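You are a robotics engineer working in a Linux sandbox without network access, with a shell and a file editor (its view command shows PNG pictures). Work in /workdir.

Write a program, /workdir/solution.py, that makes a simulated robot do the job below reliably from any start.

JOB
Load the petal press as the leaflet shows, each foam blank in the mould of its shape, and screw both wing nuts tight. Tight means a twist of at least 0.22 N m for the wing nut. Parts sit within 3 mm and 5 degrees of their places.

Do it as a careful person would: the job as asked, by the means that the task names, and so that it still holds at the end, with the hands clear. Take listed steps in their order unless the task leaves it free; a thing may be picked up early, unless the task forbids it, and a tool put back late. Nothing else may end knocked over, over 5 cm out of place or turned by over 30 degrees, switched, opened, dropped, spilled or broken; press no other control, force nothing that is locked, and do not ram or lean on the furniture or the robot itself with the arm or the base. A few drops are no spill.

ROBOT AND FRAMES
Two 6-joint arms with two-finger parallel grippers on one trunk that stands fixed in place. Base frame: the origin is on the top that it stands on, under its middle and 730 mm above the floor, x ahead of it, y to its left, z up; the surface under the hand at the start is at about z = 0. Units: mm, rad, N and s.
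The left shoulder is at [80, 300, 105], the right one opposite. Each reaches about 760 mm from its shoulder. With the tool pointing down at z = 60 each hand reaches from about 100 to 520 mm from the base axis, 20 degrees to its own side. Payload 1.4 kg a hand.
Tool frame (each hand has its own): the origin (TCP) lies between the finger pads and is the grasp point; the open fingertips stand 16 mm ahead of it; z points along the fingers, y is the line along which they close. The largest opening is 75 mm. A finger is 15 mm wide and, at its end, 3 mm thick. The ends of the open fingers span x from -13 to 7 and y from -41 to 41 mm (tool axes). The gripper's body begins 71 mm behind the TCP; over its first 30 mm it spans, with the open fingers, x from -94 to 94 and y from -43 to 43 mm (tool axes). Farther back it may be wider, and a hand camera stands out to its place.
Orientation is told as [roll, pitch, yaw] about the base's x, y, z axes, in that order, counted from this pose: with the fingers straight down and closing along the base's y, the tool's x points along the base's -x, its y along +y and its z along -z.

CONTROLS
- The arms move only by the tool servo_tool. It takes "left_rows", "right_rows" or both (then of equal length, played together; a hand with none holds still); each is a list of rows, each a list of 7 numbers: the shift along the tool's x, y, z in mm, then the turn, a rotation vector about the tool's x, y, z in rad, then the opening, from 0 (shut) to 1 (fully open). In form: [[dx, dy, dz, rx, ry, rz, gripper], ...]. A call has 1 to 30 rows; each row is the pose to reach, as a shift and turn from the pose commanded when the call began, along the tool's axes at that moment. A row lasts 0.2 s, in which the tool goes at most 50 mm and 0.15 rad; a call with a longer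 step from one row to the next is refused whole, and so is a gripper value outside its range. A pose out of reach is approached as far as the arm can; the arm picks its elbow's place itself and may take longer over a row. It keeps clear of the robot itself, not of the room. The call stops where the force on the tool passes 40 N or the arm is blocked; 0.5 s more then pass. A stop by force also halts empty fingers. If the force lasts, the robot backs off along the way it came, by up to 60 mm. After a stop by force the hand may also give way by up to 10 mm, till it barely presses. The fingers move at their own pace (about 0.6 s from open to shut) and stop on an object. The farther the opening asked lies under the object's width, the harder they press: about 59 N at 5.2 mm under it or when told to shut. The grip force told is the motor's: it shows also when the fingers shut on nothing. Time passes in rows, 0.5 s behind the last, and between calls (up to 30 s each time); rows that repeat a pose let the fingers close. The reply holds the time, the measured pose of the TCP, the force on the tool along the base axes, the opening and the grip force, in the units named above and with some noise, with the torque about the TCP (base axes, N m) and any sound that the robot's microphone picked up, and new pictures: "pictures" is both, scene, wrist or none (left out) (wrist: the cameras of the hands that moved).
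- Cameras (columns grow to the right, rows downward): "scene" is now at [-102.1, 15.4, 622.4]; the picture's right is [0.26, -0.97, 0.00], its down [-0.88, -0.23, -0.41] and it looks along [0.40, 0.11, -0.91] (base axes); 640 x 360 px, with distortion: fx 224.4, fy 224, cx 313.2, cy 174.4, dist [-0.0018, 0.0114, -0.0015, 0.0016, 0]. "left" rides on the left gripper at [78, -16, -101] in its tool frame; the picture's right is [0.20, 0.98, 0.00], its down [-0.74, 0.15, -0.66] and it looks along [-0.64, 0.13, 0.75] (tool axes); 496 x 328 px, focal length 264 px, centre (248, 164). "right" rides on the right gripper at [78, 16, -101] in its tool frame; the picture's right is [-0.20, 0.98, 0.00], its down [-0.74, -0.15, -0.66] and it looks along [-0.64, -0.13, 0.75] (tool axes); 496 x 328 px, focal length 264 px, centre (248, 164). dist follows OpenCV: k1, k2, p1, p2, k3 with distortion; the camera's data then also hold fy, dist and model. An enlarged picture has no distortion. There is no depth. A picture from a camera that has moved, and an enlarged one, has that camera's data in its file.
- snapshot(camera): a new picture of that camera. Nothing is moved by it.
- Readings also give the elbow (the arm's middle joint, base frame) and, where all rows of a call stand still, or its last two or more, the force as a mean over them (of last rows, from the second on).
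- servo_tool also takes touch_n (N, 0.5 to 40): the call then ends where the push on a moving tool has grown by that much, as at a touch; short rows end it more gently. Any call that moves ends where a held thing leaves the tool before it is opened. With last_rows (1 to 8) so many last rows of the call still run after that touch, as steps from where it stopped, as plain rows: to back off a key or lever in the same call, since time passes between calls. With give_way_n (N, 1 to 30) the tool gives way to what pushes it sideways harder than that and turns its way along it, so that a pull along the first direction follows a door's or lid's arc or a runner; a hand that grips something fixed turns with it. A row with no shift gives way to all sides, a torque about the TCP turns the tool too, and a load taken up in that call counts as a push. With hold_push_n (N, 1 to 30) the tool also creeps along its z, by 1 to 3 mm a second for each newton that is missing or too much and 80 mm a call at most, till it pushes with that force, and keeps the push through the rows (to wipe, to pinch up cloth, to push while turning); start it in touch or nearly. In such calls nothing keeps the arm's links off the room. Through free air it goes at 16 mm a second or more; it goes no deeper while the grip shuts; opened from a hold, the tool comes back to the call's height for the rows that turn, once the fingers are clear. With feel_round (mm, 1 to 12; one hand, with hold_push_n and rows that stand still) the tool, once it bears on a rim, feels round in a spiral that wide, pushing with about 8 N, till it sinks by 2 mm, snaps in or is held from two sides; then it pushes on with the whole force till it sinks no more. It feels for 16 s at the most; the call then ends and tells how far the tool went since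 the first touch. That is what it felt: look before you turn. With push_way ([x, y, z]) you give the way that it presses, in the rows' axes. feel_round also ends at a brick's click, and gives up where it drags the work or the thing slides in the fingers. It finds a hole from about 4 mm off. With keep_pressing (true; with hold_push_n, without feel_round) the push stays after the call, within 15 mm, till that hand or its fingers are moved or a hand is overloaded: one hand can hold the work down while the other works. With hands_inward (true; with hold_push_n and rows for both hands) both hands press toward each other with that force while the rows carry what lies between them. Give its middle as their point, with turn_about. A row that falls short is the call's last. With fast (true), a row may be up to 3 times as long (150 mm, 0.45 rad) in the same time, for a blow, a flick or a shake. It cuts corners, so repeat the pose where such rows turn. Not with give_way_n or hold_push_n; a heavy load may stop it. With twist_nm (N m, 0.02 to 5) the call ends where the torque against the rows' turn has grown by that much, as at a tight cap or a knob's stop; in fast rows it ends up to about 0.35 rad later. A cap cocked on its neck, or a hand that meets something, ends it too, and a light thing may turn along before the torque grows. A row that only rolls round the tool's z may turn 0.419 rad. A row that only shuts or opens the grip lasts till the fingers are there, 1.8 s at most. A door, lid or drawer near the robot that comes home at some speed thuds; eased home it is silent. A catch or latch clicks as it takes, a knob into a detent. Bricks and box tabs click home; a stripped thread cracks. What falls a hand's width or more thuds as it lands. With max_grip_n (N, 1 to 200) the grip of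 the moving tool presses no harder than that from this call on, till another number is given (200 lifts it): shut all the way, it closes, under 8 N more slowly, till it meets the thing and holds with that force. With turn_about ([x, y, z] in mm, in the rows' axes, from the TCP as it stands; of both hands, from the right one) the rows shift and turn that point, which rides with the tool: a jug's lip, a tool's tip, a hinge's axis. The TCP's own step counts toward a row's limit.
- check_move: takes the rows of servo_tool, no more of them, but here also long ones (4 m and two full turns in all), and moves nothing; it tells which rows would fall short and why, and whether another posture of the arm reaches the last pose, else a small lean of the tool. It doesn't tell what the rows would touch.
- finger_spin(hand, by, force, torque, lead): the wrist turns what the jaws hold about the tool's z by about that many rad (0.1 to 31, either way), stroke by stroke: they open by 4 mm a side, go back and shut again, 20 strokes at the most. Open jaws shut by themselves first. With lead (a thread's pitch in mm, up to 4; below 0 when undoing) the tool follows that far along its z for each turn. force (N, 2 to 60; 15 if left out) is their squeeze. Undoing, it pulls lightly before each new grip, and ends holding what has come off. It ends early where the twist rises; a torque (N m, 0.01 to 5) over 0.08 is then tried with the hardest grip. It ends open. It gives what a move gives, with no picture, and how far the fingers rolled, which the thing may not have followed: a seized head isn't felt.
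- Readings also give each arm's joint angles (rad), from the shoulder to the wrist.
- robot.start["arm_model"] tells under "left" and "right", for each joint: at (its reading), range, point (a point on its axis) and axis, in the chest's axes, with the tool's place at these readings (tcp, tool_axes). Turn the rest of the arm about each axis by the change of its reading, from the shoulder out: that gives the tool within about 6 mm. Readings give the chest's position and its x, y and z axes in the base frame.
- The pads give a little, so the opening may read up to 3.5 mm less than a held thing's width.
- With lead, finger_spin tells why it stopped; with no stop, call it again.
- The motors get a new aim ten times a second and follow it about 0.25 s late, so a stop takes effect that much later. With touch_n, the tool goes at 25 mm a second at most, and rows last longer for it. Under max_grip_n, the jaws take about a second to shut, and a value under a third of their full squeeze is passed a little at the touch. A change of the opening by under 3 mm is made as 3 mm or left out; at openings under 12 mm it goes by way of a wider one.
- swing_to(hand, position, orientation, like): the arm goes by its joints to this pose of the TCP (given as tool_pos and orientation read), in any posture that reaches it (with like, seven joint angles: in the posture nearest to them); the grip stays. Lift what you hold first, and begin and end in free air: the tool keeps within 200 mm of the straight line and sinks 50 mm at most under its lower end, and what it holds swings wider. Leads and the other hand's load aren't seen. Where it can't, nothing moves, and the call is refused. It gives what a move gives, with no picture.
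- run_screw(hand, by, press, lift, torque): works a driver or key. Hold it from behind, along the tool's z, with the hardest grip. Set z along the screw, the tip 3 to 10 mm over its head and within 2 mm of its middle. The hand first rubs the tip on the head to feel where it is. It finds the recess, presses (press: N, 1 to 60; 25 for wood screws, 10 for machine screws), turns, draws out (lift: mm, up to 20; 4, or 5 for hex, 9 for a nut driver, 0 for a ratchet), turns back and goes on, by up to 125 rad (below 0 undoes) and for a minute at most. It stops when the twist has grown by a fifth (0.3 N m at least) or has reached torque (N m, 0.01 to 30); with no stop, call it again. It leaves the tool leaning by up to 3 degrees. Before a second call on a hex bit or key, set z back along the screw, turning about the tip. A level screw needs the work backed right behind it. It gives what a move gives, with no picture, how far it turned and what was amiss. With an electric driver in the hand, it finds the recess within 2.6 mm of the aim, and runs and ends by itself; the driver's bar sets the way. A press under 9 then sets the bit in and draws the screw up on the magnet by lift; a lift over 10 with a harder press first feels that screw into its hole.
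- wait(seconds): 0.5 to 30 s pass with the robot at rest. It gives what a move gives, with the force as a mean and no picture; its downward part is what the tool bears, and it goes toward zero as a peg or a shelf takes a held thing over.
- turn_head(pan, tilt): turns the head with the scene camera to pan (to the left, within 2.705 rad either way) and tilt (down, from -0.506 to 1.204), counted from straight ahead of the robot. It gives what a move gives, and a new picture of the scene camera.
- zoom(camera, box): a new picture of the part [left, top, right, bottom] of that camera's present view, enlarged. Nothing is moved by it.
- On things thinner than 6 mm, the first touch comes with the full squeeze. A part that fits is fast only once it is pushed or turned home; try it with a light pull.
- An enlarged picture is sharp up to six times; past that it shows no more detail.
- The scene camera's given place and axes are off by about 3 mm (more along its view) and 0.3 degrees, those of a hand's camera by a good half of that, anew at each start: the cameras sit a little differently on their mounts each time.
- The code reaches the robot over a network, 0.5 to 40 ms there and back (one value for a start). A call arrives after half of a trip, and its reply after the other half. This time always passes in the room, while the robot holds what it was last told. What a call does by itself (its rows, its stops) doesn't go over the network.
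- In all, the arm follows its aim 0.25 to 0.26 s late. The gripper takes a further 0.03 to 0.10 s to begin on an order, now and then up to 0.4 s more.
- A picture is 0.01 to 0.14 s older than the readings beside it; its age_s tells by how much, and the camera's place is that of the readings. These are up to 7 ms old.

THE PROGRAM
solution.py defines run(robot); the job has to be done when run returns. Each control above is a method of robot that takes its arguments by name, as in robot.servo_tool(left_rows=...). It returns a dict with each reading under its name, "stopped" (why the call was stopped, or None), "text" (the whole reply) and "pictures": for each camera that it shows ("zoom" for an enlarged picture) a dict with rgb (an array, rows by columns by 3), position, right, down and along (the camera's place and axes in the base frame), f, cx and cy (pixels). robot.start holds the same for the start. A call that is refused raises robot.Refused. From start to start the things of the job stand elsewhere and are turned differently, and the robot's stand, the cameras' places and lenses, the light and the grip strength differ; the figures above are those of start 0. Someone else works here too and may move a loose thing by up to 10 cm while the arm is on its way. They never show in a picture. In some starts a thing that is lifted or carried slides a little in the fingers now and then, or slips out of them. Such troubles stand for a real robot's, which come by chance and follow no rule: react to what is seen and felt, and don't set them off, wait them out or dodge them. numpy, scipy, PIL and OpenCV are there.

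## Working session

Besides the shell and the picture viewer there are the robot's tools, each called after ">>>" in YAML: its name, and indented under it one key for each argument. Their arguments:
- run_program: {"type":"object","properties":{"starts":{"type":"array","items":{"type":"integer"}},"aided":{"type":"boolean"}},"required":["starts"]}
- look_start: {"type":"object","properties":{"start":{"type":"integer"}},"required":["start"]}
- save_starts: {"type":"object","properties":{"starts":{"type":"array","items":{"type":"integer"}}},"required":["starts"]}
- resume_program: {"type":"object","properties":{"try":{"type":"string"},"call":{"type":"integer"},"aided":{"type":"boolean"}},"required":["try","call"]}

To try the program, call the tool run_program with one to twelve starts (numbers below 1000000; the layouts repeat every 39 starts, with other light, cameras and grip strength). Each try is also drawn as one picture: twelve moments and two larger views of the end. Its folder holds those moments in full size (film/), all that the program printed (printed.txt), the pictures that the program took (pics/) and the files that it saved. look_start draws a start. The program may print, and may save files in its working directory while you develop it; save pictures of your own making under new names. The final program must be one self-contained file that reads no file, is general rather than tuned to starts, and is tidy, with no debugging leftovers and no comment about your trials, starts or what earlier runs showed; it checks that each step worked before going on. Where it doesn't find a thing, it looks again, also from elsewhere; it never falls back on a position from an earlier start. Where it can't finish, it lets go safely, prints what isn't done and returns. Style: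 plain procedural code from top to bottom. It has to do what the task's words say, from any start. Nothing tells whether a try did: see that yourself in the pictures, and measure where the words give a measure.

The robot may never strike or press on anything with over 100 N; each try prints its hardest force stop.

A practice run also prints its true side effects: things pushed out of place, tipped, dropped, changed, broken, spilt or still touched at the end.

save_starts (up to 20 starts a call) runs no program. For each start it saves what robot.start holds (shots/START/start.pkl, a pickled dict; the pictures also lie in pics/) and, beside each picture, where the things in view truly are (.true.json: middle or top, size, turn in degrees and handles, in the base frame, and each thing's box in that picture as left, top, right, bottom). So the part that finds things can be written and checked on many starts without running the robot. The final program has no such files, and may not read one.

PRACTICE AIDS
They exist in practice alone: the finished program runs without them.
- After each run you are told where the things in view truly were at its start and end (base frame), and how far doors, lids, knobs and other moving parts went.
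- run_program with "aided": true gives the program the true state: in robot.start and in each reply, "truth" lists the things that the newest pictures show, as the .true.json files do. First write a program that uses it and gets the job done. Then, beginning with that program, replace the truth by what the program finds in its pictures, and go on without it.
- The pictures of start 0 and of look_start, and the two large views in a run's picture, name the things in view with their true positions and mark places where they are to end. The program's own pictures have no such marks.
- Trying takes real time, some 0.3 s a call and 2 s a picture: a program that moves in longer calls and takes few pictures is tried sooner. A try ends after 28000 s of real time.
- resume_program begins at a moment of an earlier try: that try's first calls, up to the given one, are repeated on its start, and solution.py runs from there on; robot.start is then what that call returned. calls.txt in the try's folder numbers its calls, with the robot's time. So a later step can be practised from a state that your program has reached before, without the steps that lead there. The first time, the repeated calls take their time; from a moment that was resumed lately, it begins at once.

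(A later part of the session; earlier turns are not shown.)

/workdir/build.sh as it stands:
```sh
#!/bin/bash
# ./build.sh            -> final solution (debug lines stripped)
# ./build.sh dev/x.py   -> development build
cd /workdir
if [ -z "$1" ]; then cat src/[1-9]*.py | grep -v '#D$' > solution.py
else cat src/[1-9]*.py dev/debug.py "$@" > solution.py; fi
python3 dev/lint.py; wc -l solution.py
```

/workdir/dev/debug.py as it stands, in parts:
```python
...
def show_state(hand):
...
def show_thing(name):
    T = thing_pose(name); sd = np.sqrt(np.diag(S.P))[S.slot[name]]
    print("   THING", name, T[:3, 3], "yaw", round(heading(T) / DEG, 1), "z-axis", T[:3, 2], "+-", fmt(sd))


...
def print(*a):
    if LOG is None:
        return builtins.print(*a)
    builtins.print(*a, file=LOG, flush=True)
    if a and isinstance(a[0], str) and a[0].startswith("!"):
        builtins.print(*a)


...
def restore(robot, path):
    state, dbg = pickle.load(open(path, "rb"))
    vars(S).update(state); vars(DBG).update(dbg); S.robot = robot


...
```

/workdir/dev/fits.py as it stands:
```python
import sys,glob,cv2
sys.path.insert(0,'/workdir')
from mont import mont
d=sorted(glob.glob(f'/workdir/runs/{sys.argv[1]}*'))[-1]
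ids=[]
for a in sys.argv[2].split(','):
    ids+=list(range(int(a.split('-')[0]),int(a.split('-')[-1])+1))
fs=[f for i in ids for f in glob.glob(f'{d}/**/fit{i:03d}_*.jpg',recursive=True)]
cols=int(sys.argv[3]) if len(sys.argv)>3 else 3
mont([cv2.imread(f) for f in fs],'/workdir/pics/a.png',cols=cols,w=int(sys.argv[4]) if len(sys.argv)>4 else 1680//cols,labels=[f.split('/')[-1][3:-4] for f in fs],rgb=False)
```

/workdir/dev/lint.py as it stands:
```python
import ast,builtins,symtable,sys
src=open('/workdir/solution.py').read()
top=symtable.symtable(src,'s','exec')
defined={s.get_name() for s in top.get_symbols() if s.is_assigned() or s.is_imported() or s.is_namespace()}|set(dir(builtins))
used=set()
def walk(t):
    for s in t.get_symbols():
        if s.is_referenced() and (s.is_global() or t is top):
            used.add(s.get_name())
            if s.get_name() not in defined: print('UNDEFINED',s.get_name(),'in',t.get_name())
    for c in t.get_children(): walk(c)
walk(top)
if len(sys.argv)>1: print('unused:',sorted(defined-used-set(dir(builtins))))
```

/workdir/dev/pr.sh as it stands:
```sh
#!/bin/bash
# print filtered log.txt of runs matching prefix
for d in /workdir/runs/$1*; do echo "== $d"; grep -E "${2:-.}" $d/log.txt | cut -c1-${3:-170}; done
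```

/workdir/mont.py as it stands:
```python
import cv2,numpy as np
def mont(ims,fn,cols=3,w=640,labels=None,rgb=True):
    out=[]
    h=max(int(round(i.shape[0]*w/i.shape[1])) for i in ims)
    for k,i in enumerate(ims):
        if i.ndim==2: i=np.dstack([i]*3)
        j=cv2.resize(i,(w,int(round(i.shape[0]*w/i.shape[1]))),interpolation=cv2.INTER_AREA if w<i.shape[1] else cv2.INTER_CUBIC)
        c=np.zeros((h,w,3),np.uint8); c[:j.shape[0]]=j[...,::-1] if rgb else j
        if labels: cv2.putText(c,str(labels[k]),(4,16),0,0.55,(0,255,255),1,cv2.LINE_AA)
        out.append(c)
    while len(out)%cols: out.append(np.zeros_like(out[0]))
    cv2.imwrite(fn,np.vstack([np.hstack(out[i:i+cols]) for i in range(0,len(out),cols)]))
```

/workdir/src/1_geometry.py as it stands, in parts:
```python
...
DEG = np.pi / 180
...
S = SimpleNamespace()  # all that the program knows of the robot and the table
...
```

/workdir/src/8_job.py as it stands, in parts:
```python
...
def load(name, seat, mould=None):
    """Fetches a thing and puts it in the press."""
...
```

```bash
cd /workdir; dev/pr.sh 034 | grep -v candidate | head -150
```

```text
== /workdir/runs/034_start7
CHECKPOINT leaf time 151.2 call 100
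STEP leaf
   plan leaf: 2 ways from 10.4, direct 10.5, relay inf
   way left [  3.86  -0.   -12.61  -0.   -16.    -0.  ]
   travel left h=210 margin=5 ends 30 30
   fit#41 left leaf: q=0.83 n=100 chi=2.6 d=[-1.38  0.81  0.82  0.18  0.62 -0.57]
   fit#42 left leaf: q=0.84 n=100 chi=0.7 d=[ 0.5   0.14 -0.28  0.07  0.23 -0.1 ]
   align 0 [ 0.49  0.33  0.69  0.18 -0.4  -0.01]
   gripped leaf: 26.6 of 34.0, 6.6 N
   TRUTH leaf blank (377.0, 385.0, 42.0) -90.0 1
   fit#43 left leaf: q=0.75 n=83 chi=0.8 d=[-0.07 -0.21  0.5   0.16  0.72 -0.65]
   held [-0.25 -0.12  0.02  0.28  0.9  -0.61]
   travel left h=210 margin=3 ends 20 22
   TRUTH leaf blank (398.0, 184.0, 137.0) -74.0 2
   fit#44 left leaf: q=0.83 n=82 chi=0.0 d=[-0.11 -0.03 -0.08  0.12  0.04 -0.01]
   fit#45 left base: q=0.97 n=92 chi=1.6 d=[ 0.87 -0.81 -0.42 -0.01 -0.09  0.17]
   TRUTH leaf blank (403.0, 186.0, 56.0) -74.0 2
   fit#46 left leaf: q=0.73 n=82 chi=0.2 d=[-0.27  0.05 -0.04  0.1   0.1   0.03]
   fit#47 left base: q=0.78 n=173 chi=1.3 d=[-0.45  0.39 -0.14 -0.13 -0.06  0.03]
   fit#48 left blue mould: q=0.86 n=73 chi=0.1 d=[ 0.14  0.04  0.14  0.03 -0.11  0.  ]
   align 1 [ 0.09 -0.29  0.85 -0.11 -0.08  0.12]
   TRUTH leaf blank (402.0, 188.0, 34.0) -73.0 2
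   fit#49 left leaf: q=0.59 n=82 chi=0.1 d=[ 0.08 -0.02 -0.04  0.05 -0.09 -0.05]
   fit#50 left base: q=0.76 n=182 chi=1.5 d=[-0.12  0.53  0.01 -0.07 -0.06 -0.05]
   fit#51 left blue mould: q=0.84 n=85 chi=0.3 d=[ 0.04  0.14  0.34  0.12 -0.   -0.03]
   off [-0.15 -0.3   4.58 -0.15  0.09  0.11]
   TRUTH leaf blank (401.0, 188.0, 31.0) -73.0 2
   fit#52 left leaf: q=0.58 n=82 chi=0.2 d=[ 0.14 -0.02  0.03  0.02  0.04 -0.11]
   fit#53 left base: q=0.75 n=178 chi=0.5 d=[-0.24 -0.15 -0.08 -0.03 -0.02 -0.03]
   fit#54 left blue mould: q=0.82 n=82 chi=0.2 d=[-0.04 -0.07  0.04  0.14  0.02 -0.06]
   REL leaf on blue mould [-0.11 -0.69 14.55  0.29 -0.24  0.02]
   TRUTH petal mould (401.0, 188.0, 20.0) 106.0 0
   TRUTH leaf blank (401.0, 188.0, 24.0) -73.0 0
   fit#55 left blue mould: q=0.89 n=114 chi=8.6 d=[ 2.   -1.36 -0.44 -0.29 -0.16  0.14]
   fit#56 left leaf: q=0.77 n=34 chi=0.5 d=[ 0.09  0.54 -0.67 -0.   -0.37 -0.9 ]
   REL leaf on blue mould [-0.43 -0.15 10.05  0.48 -0.66 -0.9 ]
CHECKPOINT blue_cover time 180.0 call 121
STEP blue cover
   plan blue cover: 6 ways from 5.1, direct inf, relay 5.2
   relay right [ 40.   0. -17.   0.   0.   0.] [ 67.94 125.23   0.  ] 5.7570226284859105
   travel left h=0 margin=5 ends 30 30
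   travel right h=0 margin=5 ends 30 30
   fit#57 right blue cover: q=0.93 n=219 chi=5.1 d=[ 0.87  4.64  0.    0.33 -0.22  0.42]
   TRUTH mould cover (462.0, -130.0, 12.0) -79.0 0
   TRUTH wing nut (235.0, -45.0, 14.0) -36.0 90
   fit#58 right blue cover: q=0.47 n=273 chi=0.0 d=[ 5.32 18.67 -2.56  0.92  0.17  0.1 ]
   veins 0.56
   fit#59 right blue cover: q=0.94 n=167 chi=0.3 d=[-1.58  0.19 -1.24  1.23  0.04 -0.24]
! setback: the blue cover isn't where it was
   plan blue cover: 6 ways from 5.0, direct inf, relay 5.2
   relay right [ 40.   0. -17.   0.   0.   0.] [ 67.94 125.23   0.  ] 5.7570226284859105
   travel right h=0 margin=3 ends 19 30
   fit#60 right blue cover: q=0.91 n=219 chi=1.1 d=[-0.92  0.67  0.55  0.51 -0.27  0.26]
   fit#61 right blue cover: q=0.90 n=219 chi=1.6 d=[-0.82  0.56  0.36  0.17 -0.01 -0.08]
   align 0 [ 0.96  0.44  0.46 -0.02 -0.04  0.09]
   gripped blue cover: 55.4 of 56.0, 54.5 N
   TRUTH mould cover (464.0, -129.0, 31.0) -78.0 0
   fit#62 right blue cover: q=0.92 n=161 chi=0.8 d=[-0.87 -0.16  0.03 -0.41 -0.07  0.25]
   held [-0.62 -0.12 -0.17 -0.4   0.01  0.24]
   travel right h=110 margin=2 ends 8 27
   TRUTH mould cover (62.0, 122.0, 32.0) 6.0 0
   fit#63 right blue cover: q=0.94 n=161 chi=0.1 d=[-0.01 -0.04  0.01  0.08 -0.15  0.05]
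   TRUTH mould cover (66.0, 121.0, 6.0) 6.0 0
   fit#64 right blue cover: q=0.91 n=219 chi=0.3 d=[ 0.83  0.59  0.1   1.07  0.19 -0.05]
   plan blue cover: 6 ways from 5.0, direct 5.1, relay inf
   way left [ 32.91   0.   -17.94  -0.   -12.    -0.  ]
   travel right h=0 margin=4 ends 26 30
   travel left h=330 margin=-2 ends 30 23
   fit#65 left blue cover: q=0.81 n=219 chi=9.2 d=[-1.32  5.88 -1.65  1.05  0.22 -0.37]
   fit#66 left blue cover: q=0.88 n=204 chi=4.6 d=[-1.08  0.32 -1.55  0.31  0.36 -0.19]
   align 5 [ 0.81 -1.26 -0.46  0.24  0.09  0.12]
   gripped blue cover: 55.4 of 56.0, 53.3 N
   TRUTH mould cover (69.0, 124.0, 28.0) 6.0 1
   fit#67 left blue cover: q=0.89 n=203 chi=1.0 d=[-0.76 -0.19 -0.8   0.07  0.23  0.38]
   held [-0.13 -0.13  0.06  0.23  0.29  0.35]
   travel left h=330 margin=-1 ends 17 22
   TRUTH mould cover (397.0, 189.0, 141.0) -74.0 1
   fit#68 left blue cover: q=0.88 n=203 chi=0.2 d=[-0.02 -0.12 -0.14  0.02  0.01  0.04]
   fit#69 left base: q=0.91 n=66 chi=0.3 d=[ 0.1  -0.57 -0.1  -0.03  0.    0.02]
   align 13 [-0.16  0.95 -1.47  0.35  0.18 -0.07]
   TRUTH mould cover (400.0, 188.0, 127.0) -74.0 0
   fit#70 left blue cover: q=0.88 n=203 chi=0.0 d=[ 0.01 -0.04 -0.01  0.   -0.02  0.03]
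   fit#71 left base: q=0.87 n=65 chi=0.3 d=[ 0.09 -0.32 -0.14  0.    0.    0.06]
   off [ 0.91  0.16  3.63  0.1  -0.4  -0.1 ]
   align 13 [ 0.05  1.1  -0.69  0.33  0.22 -0.03]
   fit#72 left blue cover: q=0.89 n=203 chi=0.0 d=[ 0.02 -0.03 -0.02  0.01 -0.03  0.01]
   fit#73 left base: q=0.88 n=65 chi=0.4 d=[ 0.07 -0.39 -0.08 -0.01  0.    0.03]
   off [ 1.01 -0.08  4.35  0.16 -0.4  -0.05]
   align 13 [-0.04  1.25 -0.64  0.51  0.13 -0.21]
   TRUTH mould cover (400.0, 189.0, 127.0) -74.0 1
   fit#74 left blue cover: q=0.89 n=203 chi=0.0 d=[ 0.01 -0.01 -0.02 -0.01 -0.02 -0.01]
   fit#75 left base: q=0.93 n=65 chi=0.1 d=[ 0.08  0.1  -0.14  0.02 -0.01  0.03]
   off [ 1.17 -0.33  4.46 -0.05 -0.54 -0.24]
   align 4 [-0.04  0.39 -0.36  0.24  0.26 -0.06]
   fit#76 left blue cover: q=0.88 n=203 chi=0.0 d=[-0.01 -0.01 -0.01  0.   -0.01 -0.  ]
   fit#77 left base: q=0.84 n=64 chi=0.3 d=[ 0.02 -0.3  -0.03 -0.01  0.    0.01]
   off [ 0.37  0.11  4.65  0.22 -0.31 -0.07]
   TRUTH mould cover (401.0, 188.0, 112.0) -74.0 3
   fit#78 left blue cover: q=0.91 n=194 chi=0.0 d=[ 0.02  0.02  0.02 -0.01 -0.01 -0.  ]
   fit#79 left base: q=0.75 n=80 chi=0.1 d=[-0.15 -0.12  0.1  -0.01  0.03 -0.02]
   REL blue cover on base [  0.69  -0.41 106.73   2.46  -1.83  -0.04]
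   REL blue cover on base [ 1.03 -1.11 26.73 -0.1  -0.32 -0.02]
   TRUTH mould cover (401.0, 188.0, 32.0) -74.0 0
   fit#80 left base: q=0.81 n=229 chi=0.1 d=[ 0.14  0.28 -0.19  0.05 -0.03 -0.16]
   fit#81 left blue cover: q=0.94 n=126 chi=1.0 d=[ 0.15 -0.62  1.09  0.2  -0.39 -0.01]
   REL blue cover on base [ 0.08 -0.48 27.05  0.2  -0.38 -0.01]
   travel left h=0 margin=5 ends 28 30
```

```bash
cd /workdir && mkdir -p bak && cp -r src bak/src_0200 && ./build.sh dev/r0.py
```

```text
1785 solution.py
```

>>> run_program:
  starts: [7,3]
  aided: true

```text
start 7: the program ran to its end; ended at 571 s after 402 calls; force stops 0; side effects: none; picture: runs/035_start7/film.png
truly, at the start (base frame, mm): press base middle [400.0, 187.0, 59.0], turned 106.0 degrees; petal mould middle [362.0, 647.0, 12.0], turned -120.0 degrees; leaf blank middle [375.0, 385.0, 16.0], turned -90.0 degrees; mould cover middle [491.0, -184.0, 12.0], turned -79.0 degrees; petal mould middle [539.0, 504.0, 12.0], turned -178.0 degrees; lily blank middle [480.0, 385.0, 16.0], turned -90.0 degrees; mould cover middle [370.0, -142.0, 12.0], turned 83.0 degrees; petal mould middle [208.0, 518.0, 12.0], turned 59.0 degrees; tulip blank middle [270.0, 385.0, 16.0], turned -90.0 degrees; mould cover middle [232.0, -146.0, 12.0], turned 33.0 degrees; clamp bar middle [440.0, 5.0, 13.0], turned 0.0 degrees; washer middle [315.0, 35.0, 15.0], turned 90.0 degrees; washer middle [315.0, -27.0, 15.0], turned 90.0 degrees; wing nut middle [160.0, 34.0, 9.0], turned -135.0 degrees; wing nut middle [232.0, -44.0, 15.0], turned -36.0 degrees; parts board middle [375.0, 485.0, 7.0], turned -90.0 degrees
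truly, at the end (base frame, mm): press base middle [400.0, 187.0, 59.0], turned 106.0 degrees; petal mould middle [401.0, 187.0, 20.0], turned 106.0 degrees; mould cover middle [400.0, 187.0, 32.0], turned 106.0 degrees; petal mould middle [397.0, 64.0, 39.0], turned -77.0 degrees; lily blank middle [545.0, 393.0, 6.0], turned -105.0 degrees; mould cover middle [370.0, -142.0, 12.0], turned 83.0 degrees; petal mould middle [201.0, 521.0, 11.0], turned 56.0 degrees; tulip blank middle [271.0, 387.0, 16.0], turned -90.0 degrees; mould cover middle [232.0, -146.0, 12.0], turned 33.0 degrees; clamp bar middle [440.0, 5.0, 13.0], turned 0.0 degrees; washer middle [315.0, 35.0, 15.0], turned 90.0 degrees; washer middle [315.0, -27.0, 15.0], turned 90.0 degrees; wing nut middle [160.0, 34.0, 9.0], turned -135.0 degrees; wing nut middle [235.0, -45.0, 14.0], turned -36.0 degrees; parts board middle [375.0, 488.0, 7.0], turned -89.0 degrees; leaflet middle [651.0, 157.0, 133.0], turned -90.0 degrees
! setback: the press isn't where it was
! setback: the orange mould isn't where it was
! setback: the fingers have missed the lily
! setback: the fingers have missed the lily
! setback: the fingers have missed the lily
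! setback: the fingers have missed the lily
! setback: the fingers have missed the lily
! setback: the fingers have missed the lily
! setback: the lily needs another grasp
! setback: the lily is out of reach
! SETBACK the lily is out of reach

start 3: the program ran to its end; ended at 124 s after 80 calls; force stops 0; side effects: none; picture: runs/035_start3/film.png
truly, at the start (base frame, mm): press base middle [299.0, 285.0, 59.0], turned 10.0 degrees; petal mould middle [359.0, 590.0, 12.0], turned -91.0 degrees; leaf blank middle [356.0, 428.0, 16.0], turned -91.0 degrees; mould cover middle [541.0, -157.0, 11.0], turned 107.0 degrees; petal mould middle [484.0, 668.0, 12.0], turned 137.0 degrees; lily blank middle [461.0, 426.0, 16.0], turned -91.0 degrees; mould cover middle [362.0, -141.0, 12.0], turned -105.0 degrees; petal mould middle [221.0, 621.0, 12.0], turned 122.0 degrees; mould cover middle [270.0, -107.0, 12.0], turned -90.0 degrees; clamp bar middle [408.0, 73.0, 13.0], turned 58.0 degrees; washer middle [315.0, 85.0, 15.0], turned 90.0 degrees; washer middle [315.0, 23.0, 15.0], turned 90.0 degrees; wing nut middle [117.0, 52.0, 9.0], turned 34.0 degrees; wing nut middle [251.0, 63.0, 15.0], turned -6.0 degrees; leaflet middle [644.0, 266.0, 133.0], turned -90.0 degrees; parts board middle [358.0, 528.0, 7.0], turned -91.0 degrees
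truly, at the end (base frame, mm): press base middle [299.0, 285.0, 59.0], turned 10.0 degrees; petal mould middle [298.0, 285.0, 20.0], turned -170.0 degrees; leaf blank middle [356.0, 428.0, 16.0], turned -91.0 degrees; mould cover middle [541.0, -157.0, 11.0], turned 107.0 degrees; petal mould middle [484.0, 668.0, 12.0], turned 137.0 degrees; lily blank middle [461.0, 426.0, 16.0], turned -91.0 degrees; mould cover middle [362.0, -141.0, 12.0], turned -105.0 degrees; petal mould middle [221.0, 621.0, 12.0], turned 122.0 degrees; tulip blank middle [251.0, 430.0, 16.0], turned -91.0 degrees; mould cover middle [270.0, -107.0, 12.0], turned -90.0 degrees; clamp bar middle [408.0, 73.0, 13.0], turned 58.0 degrees; washer middle [315.0, 85.0, 15.0], turned 90.0 degrees; washer middle [315.0, 23.0, 15.0], turned 90.0 degrees; wing nut middle [117.0, 52.0, 9.0], turned 34.0 degrees; wing nut middle [251.0, 63.0, 15.0], turned -6.0 degrees; parts board middle [358.0, 528.0, 7.0], turned -91.0 degrees
! setback: no grasp can put the leaf in the press
! setback: no grasp can put the leaf in the press
! setback: no grasp can put the leaf in the press
! setback: no grasp can put the leaf in the press
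! setback: no grasp can put the leaf in the press
! setback: no grasp can put the leaf in the press
! setback: no grasp can put the leaf in the press
! setback: no grasp can put the leaf in the press
! SETBACK no grasp can put the leaf in the press
```

```bash
cd /workdir; dev/pr.sh 035 "STEP|setback|SETBACK|plan|SOUND|STOPPED|stroke|REL|gripped|twist" 130
```

```text
== /workdir/runs/035_start3
STEP blue mould
   plan blue mould: 4 ways from 7.3, direct 7.3, relay inf
   gripped blue mould: 55.9 of 56.0, 51.2 N
   REL blue mould on base [  0.42   0.24 103.15   1.22   4.77  -0.06]
   REL blue mould on base [-0.16 -0.11 14.69  0.02 -0.05 -0.12]
   REL blue mould on base [-0.09  0.16 15.99 -0.17 -0.96 -0.1 ]
STEP leaf
! setback: no grasp can put the leaf in the press
! setback: no grasp can put the leaf in the press
! setback: no grasp can put the leaf in the press
! setback: no grasp can put the leaf in the press
! setback: no grasp can put the leaf in the press
! setback: no grasp can put the leaf in the press
! setback: no grasp can put the leaf in the press
! setback: no grasp can put the leaf in the press
! SETBACK no grasp can put the leaf in the press
== /workdir/runs/035_start7
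STEP blue mould
   plan blue mould: 4 ways from 9.3, direct 9.3, relay inf
   gripped blue mould: 55.8 of 56.0, 53.8 N
   REL blue mould on base [ -0.19   0.76 108.99   2.42  -0.93  -0.05]
   REL blue mould on base [ 0.6   1.15 14.67 -0.   -0.18 -0.14]
   REL blue mould on base [-0.03  0.39 15.3  -0.05  0.19 -0.14]
STEP leaf
   plan leaf: 2 ways from 11.4, direct 11.4, relay inf
   gripped leaf: 26.6 of 34.0, 6.7 N
   REL leaf on blue mould [ 0.41 -0.69 16.93 -0.33  0.26 -0.54]
   REL leaf on blue mould [ 0.46  0.15 11.29 -0.52 -0.52 -0.09]
STEP blue cover
   plan blue cover: 6 ways from 5.0, direct inf, relay 5.2
   gripped blue cover: 55.4 of 56.0, 54.3 N
   plan blue cover: 6 ways from 5.0, direct 5.0, relay inf
   gripped blue cover: 55.4 of 56.0, 54.0 N
   REL blue cover on base [ -0.04   0.28 107.47   2.87  -1.01   0.05]
   REL blue cover on base [ 0.72 -0.06 26.84 -0.09 -0.24 -0.02]
   REL blue cover on base [ 0.08 -0.27 26.91  0.19 -0.27  0.07]
STEP orange mould
   plan orange mould: 14 ways from 4.8, direct 5.3, relay inf
   gripped orange mould: 55.6 of 56.0, 54.0 N
! setback: the press isn't where it was
   plan orange mould: 14 ways from 4.7, direct 6.9, relay inf
! setback: the orange mould isn't where it was
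   plan orange mould: 14 ways from 4.7, direct 12.5, relay inf
   gripped orange mould: 55.6 of 56.0, 54.1 N
   REL orange mould on base [112.82  -3.39 122.44   1.43   1.78  -0.1 ]
   REL orange mould on base [ -1.07   5.33 109.74   4.59   3.87  -3.59]
   REL orange mould on base [ 0.2   9.24 38.26 -2.19 -0.04 -4.81]
   REL orange mould on base [-0.12  0.38 37.   -0.15  0.13 -0.23]
STEP lily
   plan lily: 5 ways from 7.5, direct 7.5, relay inf
   gripped lily: 0.0 of 39.0, 41.8 N
! setback: the fingers have missed the lily
   plan lily: 5 ways from 7.5, direct 7.5, relay inf
   gripped lily: 0.0 of 39.0, 41.7 N
! setback: the fingers have missed the lily
   plan lily: 5 ways from 7.5, direct 10.1, relay inf
   gripped lily: 0.0 of 39.0, 14.9 N
! setback: the fingers have missed the lily
   plan lily: 5 ways from 7.5, direct 9.5, relay inf
   gripped lily: 0.0 of 39.0, 12.0 N
! setback: the fingers have missed the lily
   plan lily: 5 ways from 7.5, direct 9.9, relay inf
   gripped lily: 19.9 of 39.0, 3.5 N
! setback: the fingers have missed the lily
   plan lily: 5 ways from 7.5, direct 7.6, relay inf
   gripped lily: 0.0 of 39.0, 41.7 N
! setback: the fingers have missed the lily
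   plan lily: 5 ways from 7.5, direct 8.1, relay inf
! setback: the lily needs another grasp
   plan lily: 5 ways from 7.5, direct inf, relay inf
! setback: the lily is out of reach
! SETBACK the lily is out of reach
```

```bash
cd /workdir && sed -n '/STEP orange mould/,/missed the lily/p' runs/035_start7/log.txt | grep -v candidate | cut -c1-150; head -c 1200 runs/035_start7/calls.txt >/dev/null
```

```text
STEP orange mould
   plan orange mould: 14 ways from 4.8, direct 5.3, relay inf
   way left [ 15.69   0.   -18.23  -0.   -24.    -0.  ]
   travel left h=210 margin=5 ends 30 30
   fit#71 left orange mould: q=0.85 n=188 chi=1.7 d=[-1.37  0.54 -0.94  0.01 -0.19 -0.16]
   fit#72 left orange mould: q=0.87 n=159 chi=3.6 d=[-0.9  -1.46  0.81 -0.1   0.14  0.06]
   align 5 [-0.34 -0.22  1.18  0.17  0.28 -0.15]
   gripped orange mould: 55.6 of 56.0, 54.0 N
   TRUTH petal mould (537.0, 503.0, 29.0) -178.0 4
   fit#73 left orange mould: q=0.85 n=199 chi=0.4 d=[-0.8  -0.05 -0.03  0.32 -0.15  0.13]
   held [-1.22 -0.04 -1.13  0.39  0.13  0.14]
   travel left h=210 margin=3 ends 12 22
   TRUTH petal mould (396.0, 190.0, 142.0) 107.0 0
   fit#74 left orange mould: q=0.82 n=199 chi=0.3 d=[-0.26 -0.02  0.03  0.02  0.01  0.05]
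   fit#75 left base: not in view
   fit#76 left base: not in view
! setback: the press isn't where it was
   plan orange mould: 14 ways from 4.7, direct 6.9, relay inf
   way left [ 15.69   0.   -18.23  -0.   -24.    -0.  ]
   travel left h=0 margin=5 ends 18 30
   TRUTH petal mould (401.0, 187.0, 20.0) 106.0 0
   TRUTH mould cover (401.0, 188.0, 32.0) 106.0 0
   TRUTH petal mould (323.0, 154.0, 15.0) 88.0 171
   fit#77 left orange mould: q=0.12 n=213 chi=0.0 d=[-0.03 -0.03 -0.02  0.   -0.02  0.01]
! setback: the orange mould isn't where it was
   travel left h=0 margin=5 ends 30 30
   veins 0.01
   fit#78 scene orange mould: q=0.88 n=300 chi=10.3 d=[ 0.63 -2.85  1.3  -8.8  -3.9   3.97]
   plan orange mould: 14 ways from 4.7, direct 12.5, relay inf
   way left [-65.69   0.   -18.23  -0.    24.     0.  ]
   travel left h=110 margin=1 ends 30 30
   fit#79 left orange mould: q=0.88 n=124 chi=2.5 d=[-0.19  1.25  2.31  0.11  0.51 -0.14]
   fit#80 left orange mould: q=0.89 n=113 chi=7.9 d=[-0.91  0.92  1.89 -0.04  0.46 -0.25]
   align 5 [ 0.04  0.49  1.58 -0.07  0.57  0.12]
   gripped orange mould: 55.6 of 56.0, 54.1 N
   TRUTH petal mould (323.0, 152.0, 34.0) 88.0 171
   fit#81 left orange mould: q=0.87 n=91 chi=1.8 d=[ 0.07 -0.12  1.87 -0.39 -0.3   0.13]
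   held [-0.49 -0.07  0.3  -0.58 -0.37  0.13]
   travel left h=210 margin=3 ends 2 22
   TRUTH petal mould (399.0, 190.0, 140.0) -74.0 179
   fit#82 left orange mould: q=0.86 n=91 chi=0.5 d=[ 0.14  0.12  0.54 -0.07 -0.34  0.14]
   fit#83 left base: q=0.99 n=28 chi=0.1 d=[ 0.   10.93 -0.02  0.   -0.   -0.11]
   align 13 [-0.56  0.29 -1.63 -0.22  0.9   0.11]
   TRUTH petal mould (389.0, 184.0, 126.0) -74.0 179
   fit#84 left orange mould: q=0.87 n=91 chi=0.1 d=[ 0.03  0.06  0.25 -0.03 -0.2   0.05]
   fit#85 left base: q=0.98 n=12 chi=62.5 d=[ 5.06 12.53 -0.65  0.23 -0.03 -0.52]
   off [-0.69 12.05  3.74 -0.89 -0.17  0.24]
   align 7 [-0.18  0.38  0.4  -0.61  0.21  0.05]
   TRUTH petal mould (377.0, 180.0, 128.0) -74.0 180
   fit#86 left orange mould: q=0.89 n=91 chi=0.1 d=[-0.02  0.04  0.13 -0.04 -0.14  0.02]
   fit#87 left base: q=0.89 n=10 chi=34.7 d=[ 1.96  8.31  0.2  -0.1   0.02  2.29]
   off [ 1.54  7.03  7.57  0.57 -0.74 -0.89]
   align 11 [-0.19  0.26 -1.03 -0.35  0.23 -0.06]
   TRUTH petal mould (371.0, 180.0, 125.0) -74.0 179
   fit#88 left orange mould: q=0.87 n=92 chi=0.0 d=[ 0.01  0.02  0.08  0.01 -0.02  0.01]
   fit#89 left base: q=0.17 n=34 chi=0.0 d=[-3.91  0.24  0.01  0.    0.    0.03]
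   off [-0.3  -0.18  4.03 -0.31 -0.29 -0.04]
   TRUTH petal mould (374.0, 177.0, 126.0) -74.0 178
   fit#90 left orange mould: q=0.89 n=92 chi=0.0 d=[-0.05  0.01  0.09  0.   -0.18  0.02]
   fit#91 left base: q=0.58 n=14 chi=10.9 d=[-116.66    2.02    0.12    0.      0.03    0.02]
   REL orange mould on base [112.82  -3.39 122.44   1.43   1.78  -0.1 ]
   align 13 [-5.25 -0.83 -1.8  -4.86  1.38 -3.64]
   TRUTH mould cover (401.0, 187.0, 32.0) 106.0 0
   TRUTH petal mould (399.0, 68.0, 125.0) -77.0 176
   fit#92 left orange mould: q=0.86 n=92 chi=0.0 d=[ 0.01 -0.05 -0.03  0.02  0.06 -0.02]
   fit#93 left base: q=0.24 n=36 chi=0.0 d=[-0.02  0.63 -0.03  0.01  0.    0.04]
   off [-0.68 -5.25  3.17 -2.69 -4.2  -3.66]
   align 13 [-4.84 -1.11 -1.59 -4.93  1.18 -3.51]
   TRUTH petal mould (399.0, 67.0, 126.0) -77.0 176
   fit#94 left orange mould: q=0.85 n=92 chi=0.0 d=[ 0.01 -0.03 -0.01  0.02  0.02 -0.01]
   fit#95 left base: q=0.30 n=36 chi=0.0 d=[ 0.01  0.27 -0.02  0.   -0.   -0.03]
   off [-0.32 -4.98  3.4  -2.52 -4.37 -3.53]
   align 13 [-4.84 -1.06 -1.35 -4.79  1.1  -3.62]
   TRUTH petal mould (399.0, 68.0, 126.0) -77.0 176
   fit#96 left orange mould: q=0.85 n=92 chi=0.0 d=[-0.   -0.03  0.01  0.02 -0.04 -0.02]
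   fit#97 left base: q=0.25 n=36 chi=0.0 d=[ 0.03  0.79 -0.05  0.01 -0.   -0.11]
   off [-0.38 -4.97  3.65 -2.41 -4.31 -3.64]
   align 13 [-4.68 -1.1  -1.25 -4.83  1.07 -3.61]
   fit#98 left orange mould: q=0.85 n=92 chi=0.0 d=[ 0.01 -0.02  0.    0.02  0.01 -0.01]
   fit#99 left base: q=0.27 n=36 chi=0.0 d=[ 0.02  0.68 -0.04  0.01 -0.   -0.04]
   off [-0.28 -4.83  3.75 -2.39 -4.3  -3.63]
   TRUTH petal mould (399.0, 65.0, 114.0) -77.0 174
   fit#100 left orange mould: q=0.85 n=88 chi=0.0 d=[-0.01 -0.04 -0.    0.01 -0.03 -0.02]
   fit#101 left base: q=0.26 n=52 chi=0.0 d=[-0.19  1.04 -0.14  0.04 -0.01 -0.18]
   REL orange mould on base [ -1.07   5.33 109.74   4.59   3.87  -3.59]
   REL orange mould on base [ 0.2   9.24 38.26 -2.19 -0.04 -4.81]
   TRUTH mould cover (400.0, 187.0, 32.0) 106.0 0
   TRUTH petal mould (397.0, 64.0, 39.0) -77.0 170
   fit#102 left base: q=0.31 n=141 chi=0.0 d=[-0.46 -8.02  0.24 -0.08  0.02 -1.93]
   fit#103 left orange mould: q=0.78 n=107 chi=9.1 d=[ 2.01 -8.55 -1.25  0.08 -0.13 -1.97]
   REL orange mould on base [-0.12  0.38 37.   -0.15  0.13 -0.23]
CHECKPOINT lily time 439.8 call 316
STEP lily
   plan lily: 5 ways from 7.5, direct 7.5, relay inf
   way left [  5.24  -0.   -12.73  -0.   -22.    -0.  ]
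   travel left h=330 margin=-2 ends 24 30
   fit#104 left lily: q=0.82 n=84 chi=0.6 d=[-0.52 -0.31  0.56  0.    0.06  0.07]
   fit#105 left lily: q=0.86 n=80 chi=0.3 d=[ 0.19 -0.45  0.03 -0.04  0.1   0.11]
   align 5 [-1.95  0.31  2.83 -0.11  0.33 -2.75]
   gripped lily: 0.0 of 39.0, 41.8 N
! setback: the fingers have missed the lily
```

```bash
cd /workdir && python3 dev/fits.py 035_start7 73,75,83,85,87,105 3
```

```text
(no output)
```

View /workdir/pics/a.png

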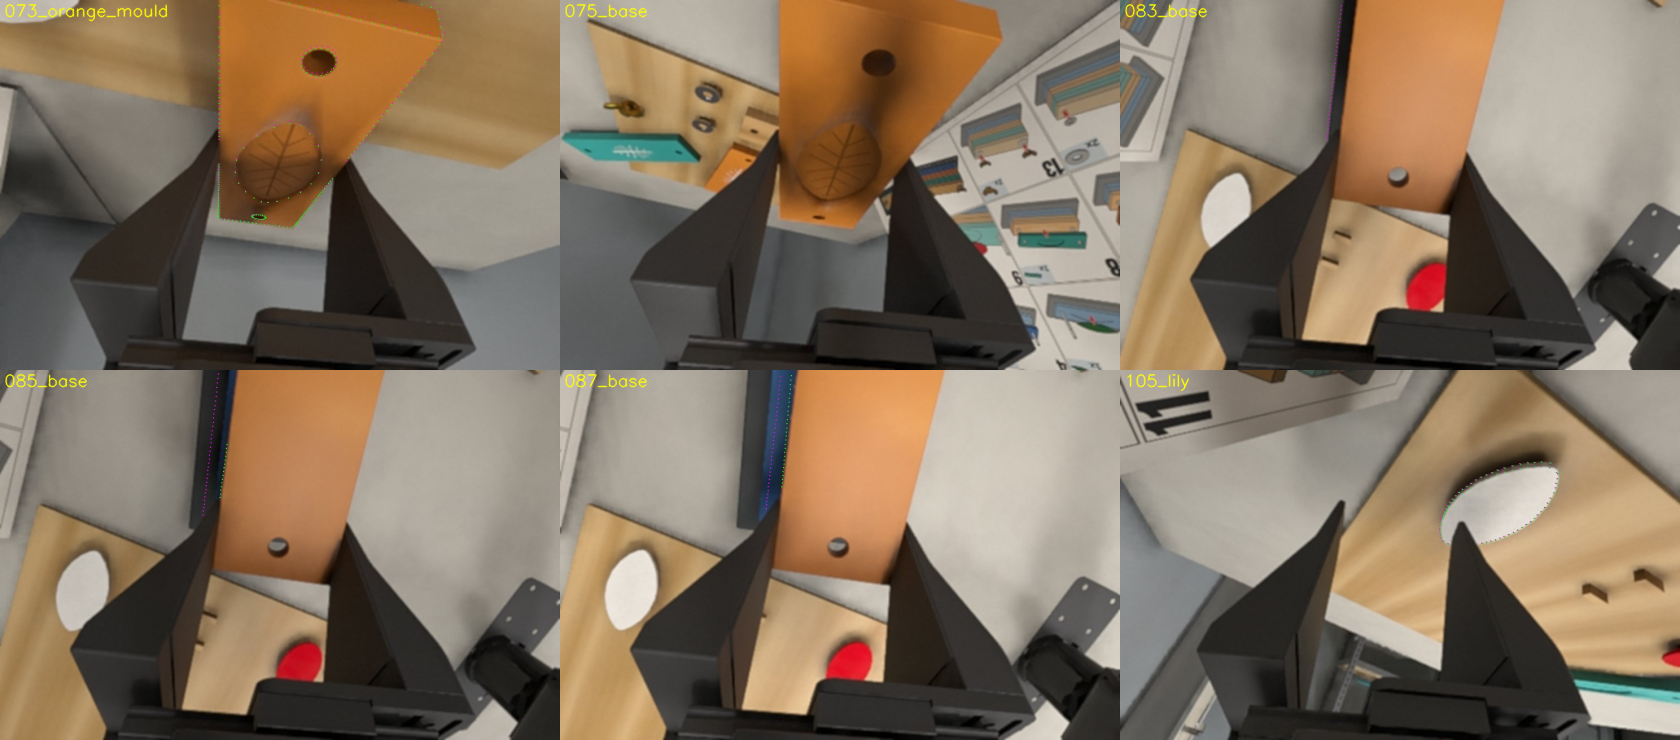

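```bash
cd /workdir && cat dev/load.py; cat > /tmp/a.py <<'E'
exec(open('/workdir/dev/load.py').read())
restore(None,'/workdir/runs/035_start7/lily.pkl')
for n in S.things: show_thing(n)
show_state('left')
print(S.arms['left'].lag[1]/DEG,S.arms['left'].lag[-1]/DEG, S.arms['left'].boost/DEG)
E
python3 /tmp/a.py; sed -n 316,335p runs/035_start7/calls.txt | cut -c1-100
```

```text
import glob
__name__='offline'
exec(''.join(open(f).read() for f in sorted(glob.glob('/workdir/src/[1-9]*.py')))+open('/workdir/dev/debug.py').read())
import sys; sys.path.insert(0,'/workdir'); sys.path.insert(0,'/workdir/dev')
from mont import mont
   THING base [399.86  64.9   -0.11] yaw 105.0 z-axis [0. 0. 1.] +- [1.61 1.84 0.19 0.05 0.05 0.61]
   THING bar [442.51   4.29   3.74] yaw -0.0 z-axis [-0. -0.  1.] +- [2.52 1.19 2.44 0.92 0.34 0.23]
   THING blue mould [399.22  64.84  15.35] yaw 104.8 z-axis [ 0.01 -0.    1.  ] +- [0.53 0.21 0.45 0.65 0.24 0.13]
   THING blue cover [400.13  65.04  26.79] yaw 105.1 z-axis [ 0.01 -0.    1.  ] +- [0.66 0.37 1.22 0.89 0.67 0.23]
   THING leaf [399.01  65.27  26.66] yaw 104.8 z-axis [ 0.   -0.01  1.  ] +- [1.11 0.49 1.46 2.18 1.47 0.73]
   THING orange cover [ 371.14 -142.83    4.49] yaw 82.8 z-axis [ 0. -0.  1.] +- [1.14 1.68 1.22 0.4  0.44 0.37]
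   THING lily [481.78 384.68  14.01] yaw 89.9 z-axis [ 0. -0.  1.] +- [1.33 1.98 0.49 0.68 0.67 0.91]
   THING teal mould [211.21 519.91   3.25] yaw 59.4 z-axis [-0.08 -0.01  1.  ] +- [2.2  1.8  1.84 0.62 0.27 0.22]
   THING teal cover [ 233.26 -146.9     3.81] yaw 32.8 z-axis [-0.  0.  1.] +- [1.49 1.63 2.   0.63 0.6  0.37]
   THING tulip [271.16 384.64  13.99] yaw 89.6 z-axis [0. 0. 1.] +- [1.25 1.83 0.49 0.75 0.64 0.94]
   THING washer 1 [315.37  34.29  13.98] yaw 0.0 z-axis [ 0. -0.  1.] +- [1.45 1.11 0.5  0.94 0.88 1.  ]
   THING nut 1 [242.   -36.07   9.65] yaw -14.7 z-axis [-0.61 -0.79 -0.02] +- [6.8  3.21 1.84 0.85 1.61 1.81]
   THING washer 2 [315.39 -27.69  13.98] yaw 0.0 z-axis [ 0. -0.  1.] +- [1.46 1.12 0.5  0.94 0.88 1.  ]
   THING nut 2 [170.77  25.56   3.25] yaw -50.2 z-axis [-0.69  0.72 -0.04] +- [7.08 2.7  1.82 0.72 1.37 2.2 ]
   THING orange mould [399.56  64.69  36.88] yaw -75.2 z-axis [-0.  0.  1.] +- [0.68 0.68 2.02 0.98 0.94 0.47]
   left zeros [ 0.31 -0.39 -0.29 -4.11 -1.04  1.95] +- [0.21 0.26 0.39 0.34 0.11 0.2 ]
   left sag [ 0.    0.01  0.01 -0.04  0.06 -0.02] +- [0.01 0.11 0.25 0.1  0.08 0.09]
   foot [-16.77  -1.11   3.39] +- [1.69 1.54 1.57]
   left mount [-0.74 -0.7  -0.26 -0.06  0.09  0.06] +- [0.36 0.34 0.42 0.08 0.13 0.11]
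   scene [-2.34  1.29 -2.07  0.11 -0.05 -0.11] +- [1.85 1.85 1.   0.12 0.11 0.16]
[0.57 0.55 0.73 2.5  0.97 5.5 ] [ -0.5   -0.91  -1.14  -7.8   -1.88 -17.42] [0.6  0.2  0.22 0.22 1.2  0.51]
316 439.8 s snapshot
317 445.4 s servo_tool
318 445.4 s snapshot
319 447.6 s servo_tool
320 447.6 s snapshot
321 450.2 s servo_tool
322 451.9 s servo_tool
323 453.6 s servo_tool
324 455.3 s servo_tool
325 456.8 s servo_tool
326 458.4 s servo_tool
327 460.0 s servo_tool
328 464.1 s servo_tool
329 465.6 s servo_tool
330 467.1 s servo_tool
331 468.4 s servo_tool
332 468.4 s snapshot
333 470.3 s servo_tool
334 470.3 s snapshot
335 472.6 s servo_tool
```

```bash
cd /workdir && ls shots | tr '\n' ' '; ls shots/0 shots/0/pics; cat dev/sv.py | head -30; python3 - <<'E'
import json,glob,pickle
for s in range(20):
    L={}
    for f in glob.glob(f'/workdir/shots/{s}/pics/*.true.json'):
        d=json.load(open(f))
        for t in (d if isinstance(d,list) else d.get('things',[])):
            L[(t['name'],tuple(t['centre']))]=t
    print(s,len(L),end='; ')
print(); print(d if isinstance(d,dict) else d[0])
E
```

```text
0 1 10 11 12 13 14 15 16 17 18 19 2 3 4 5 6 7 8 9 shots/0:
pics
start.pkl

shots/0/pics:
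000_left.json
000_left.png
000_left.true.json
000_right.json
000_right.png
000_right.true.json
000_scene.json
000_scene.png
000_scene.true.json
exec(open('/workdir/dev/load.py').read())
def load_survey(n):
    f=sorted(glob.glob(f'/workdir/runs/*_start{n}/survey.pkl'))[-1]
    out,lens,truth=pickle.load(open(f,'rb'))
    S.arms={h:SimpleNamespace(q=out[0][0][h],opening=75,slack=np.zeros(6)) for h in HANDS}
    start_filter(); S.lenses={'scene':lens}; DBG.all_truth=truth; DBG.save=False
    return out
def posture(out,k):
    for h in HANDS: S.arms[h].q=out[k][0][h]
    return out[k][1]
def emulate(views):
    """zoom from the saved tiles"""
    def fake(camera, points, most=6):
        lens=S.lenses['scene']; E=eye_pose(lens); p=apply(inv(E),points); px=project(lens,p)
        k=1/np.clip(((px.max(0)-px.min(0)+8)/lens.size).max(),1/most,1)
        z=p.mean(0)/norm(p.mean(0)); x=np.cross((0,1,0),z); x/=norm(x); R=frame((0,0,0),x,np.cross(z,x),z)
        v=SimpleNamespace(camera='scene',given=lens.given@R,f=lens.f*k,blurred={},centre=lens.size/2,size=lens.size)
        uv=np.stack(np.meshgrid(np.arange(640)+.5,np.arange(360)+.5),-1); rays=np.dstack([(uv-v.centre)/v.f,np.ones((360,640))])*500
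        rgb=np.zeros((360,640,3),np.uint8)
        for t in views:
            q=project(t,apply(inv(t.given)@v.given,rays)); m=in_picture(t,q,1); rgb[m]=sample(t.rgb,q)[m]
        v.rgb=rgb; return v
    globals()['zoom']=fake
0 16; 1 16; 2 16; 3 16; 4 16; 5 16; 6 16; 7 16; 8 16; 9 16; 10 16; 11 16; 12 16; 13 16; 14 16; 15 16; 16 16; 17 16; 18 16; 19 16; 
{'time_s': 0.0, 'things': [{'name': 'press base', 'centre': [315.0, 206.0, 59.0], 'size': [200.0, 100.0, 118.0], 'yaw': 5.0, 'tilt': 0, 'foot_top_z': [0.0, 118.0], 'box': [48, 0, 217, 102]}, {'name': 'petal mould', 'centre': [364.0, 554.0, 12.0], 'size': [170.0, 56.0, 12.0], 'yaw': -97.0, 'tilt': 0, 'foot_top_z': [6.0, 18.0], 'box': [460, 54, 496, 112]}, {'name': 'leaf blank', 'centre': [345.0, 393.0, 16.0], 'size': [89.0, 34.0, 3.0], 'yaw': -97.0, 'tilt': 0, 'foot_top_z': [14.0, 17.0], 'box': [351, 0, 463, 61]}, {'name': 'mould cover', 'centre': [510.0, -133.0, 12.0], 'size': [170.0, 56.0, 12.0], 'yaw': 65.0, 'tilt': 0, 'foot_top_z': [6.0, 18.0]}, {'name': 'petal mould', 'centre': [469.0, 621.0, 12.0], 'size': [170.0, 56.0, 12.0], 'yaw': -88.0, 'tilt': 0, 'foot_top_z': [6.0, 18.0], 'box': [446, 167, 496, 219]}, {'name': 'lily blank', 'centre': [450.0, 381.0, 16.0], 'size': [81.0, 39.0, 3.0], 'yaw': -97.0, 'tilt': 0, 'foot_top_z': [14.0, 17.0], 'box': [293, 131, 373, 170]}, {'name': 'mould cover', 'centre': [392.0, -154.0, 12.0], 'size': [170.0, 56.0, 12.0], 'yaw': 83.0, 'tilt': 0, 'foot_top_z': [6.0, 18.0]}, {'name': 'petal mould', 'centre': [229.0, 528.0, 12.0], 'size': [170.0, 56.0, 12.0], 'yaw': 156.0, 'tilt': 0, 'foot_top_z': [6.0, 18.0]}, {'name': 'mould cover', 'centre': [234.0, -222.0, 12.0], 'size': [170.0, 56.0, 12.0], 'yaw': 57.0, 'tilt': 0, 'foot_top_z': [6.0, 18.0]}, {'name': 'clamp bar', 'centre': [477.0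, 76.0, 12.0], 'size': [170.0, 48.0, 14.0], 'yaw': 92.0, 'tilt': 3, 'foot_top_z': [0.0, 24.0], 'box': [0, 90, 99, 154]}, {'name': 'washer', 'centre': [315.0, 35.0, 15.0], 'size': [24.0, 24.0, 2.0], 'yaw': 90.0, 'tilt': 0, 'foot_top_z': [14.0, 16.0]}, {'name': 'washer', 'centre': [315.0, -27.0, 15.0], 'size': [24.0, 24.0, 2.0], 'yaw': 90.0, 'tilt': 0, 'foot_top_z': [14.0, 16.0]}, {'name': 'wing nut', 'centre': [161.0, -5.0, 9.0], 'size': [40.0, 17.0, 22.0], 'yaw': -144.0, 'tilt': 90, 'foot_top_z': [0.0, 17.0]}, {'name': 'wing nut', 'centre': [254.0, 57.0, 15.0], 'size': [40.0, 17.0, 22.0], 'yaw': -46.0, 'tilt': 90, 'foot_top_z': [6.0, 23.0]}, {'name': 'parts board', 'centre': [357.0, 492.0, 7.0], 'size': [310.0, 320.0, 14.0], 'yaw': -97.0, 'tilt': 0, 'foot_top_z': [0.0, 14.0], 'box': [258, 0, 496, 234]}, {'name': 'parts board', 'centre': [375.0, -95.0, 7.0], 'size': [310.0, 320.0, 14.0], 'yaw': -90.0, 'tilt': 0, 'foot_top_z': [0.0, 14.0]}]}
```

```bash
cd /workdir && python3 - <<'E'
import json,glob,pickle,numpy as np,cv2
from mont import mont
ims=[]
col={'press base':(60,60,60),'petal mould':(200,120,0),'mould cover':(0,140,255),'clamp bar':(0,90,150),'washer':(120,120,120),'wing nut':(0,180,200),'parts board':(170,210,235),'leaflet':(0,0,255)}
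for s in range(20):
    d=json.load(open(f'/workdir/shots/{s}/pics/000_scene.true.json'))['things']
    im=np.full((290,420,3),255,np.uint8)
    P=lambda x,y:(int(240-y*0.3),int(260-x*0.3))
    for t in sorted(d,key=lambda t:t['name']!='parts board'):
        a=np.radians(t['yaw']); c=np.array(t['centre'][:2]); u=np.array([np.cos(a),np.sin(a)]); v=np.array([-u[1],u[0]])
        pts=np.array([P(*(c+i*u*t['size'][0]/2+j*v*t['size'][1]/2)) for i,j in((1,1),(1,-1),(-1,-1),(-1,1))])
        cv2.fillConvexPoly(im,pts,col.get(t['name'],(0,160,0)))
    for y in(300,-300):
        cv2.circle(im,P(60,y),15,(0,0,0),1); cv2.circle(im,P(60,y),150,(200,200,200),1)
    cv2.circle(im,P(0,0),17,(0,0,0),1)
    ims.append(im)
mont(ims,'pics/a.png',cols=4,w=420,labels=[str(i) for i in range(20)],rgb=False)
E
```

```text
(no output)
```

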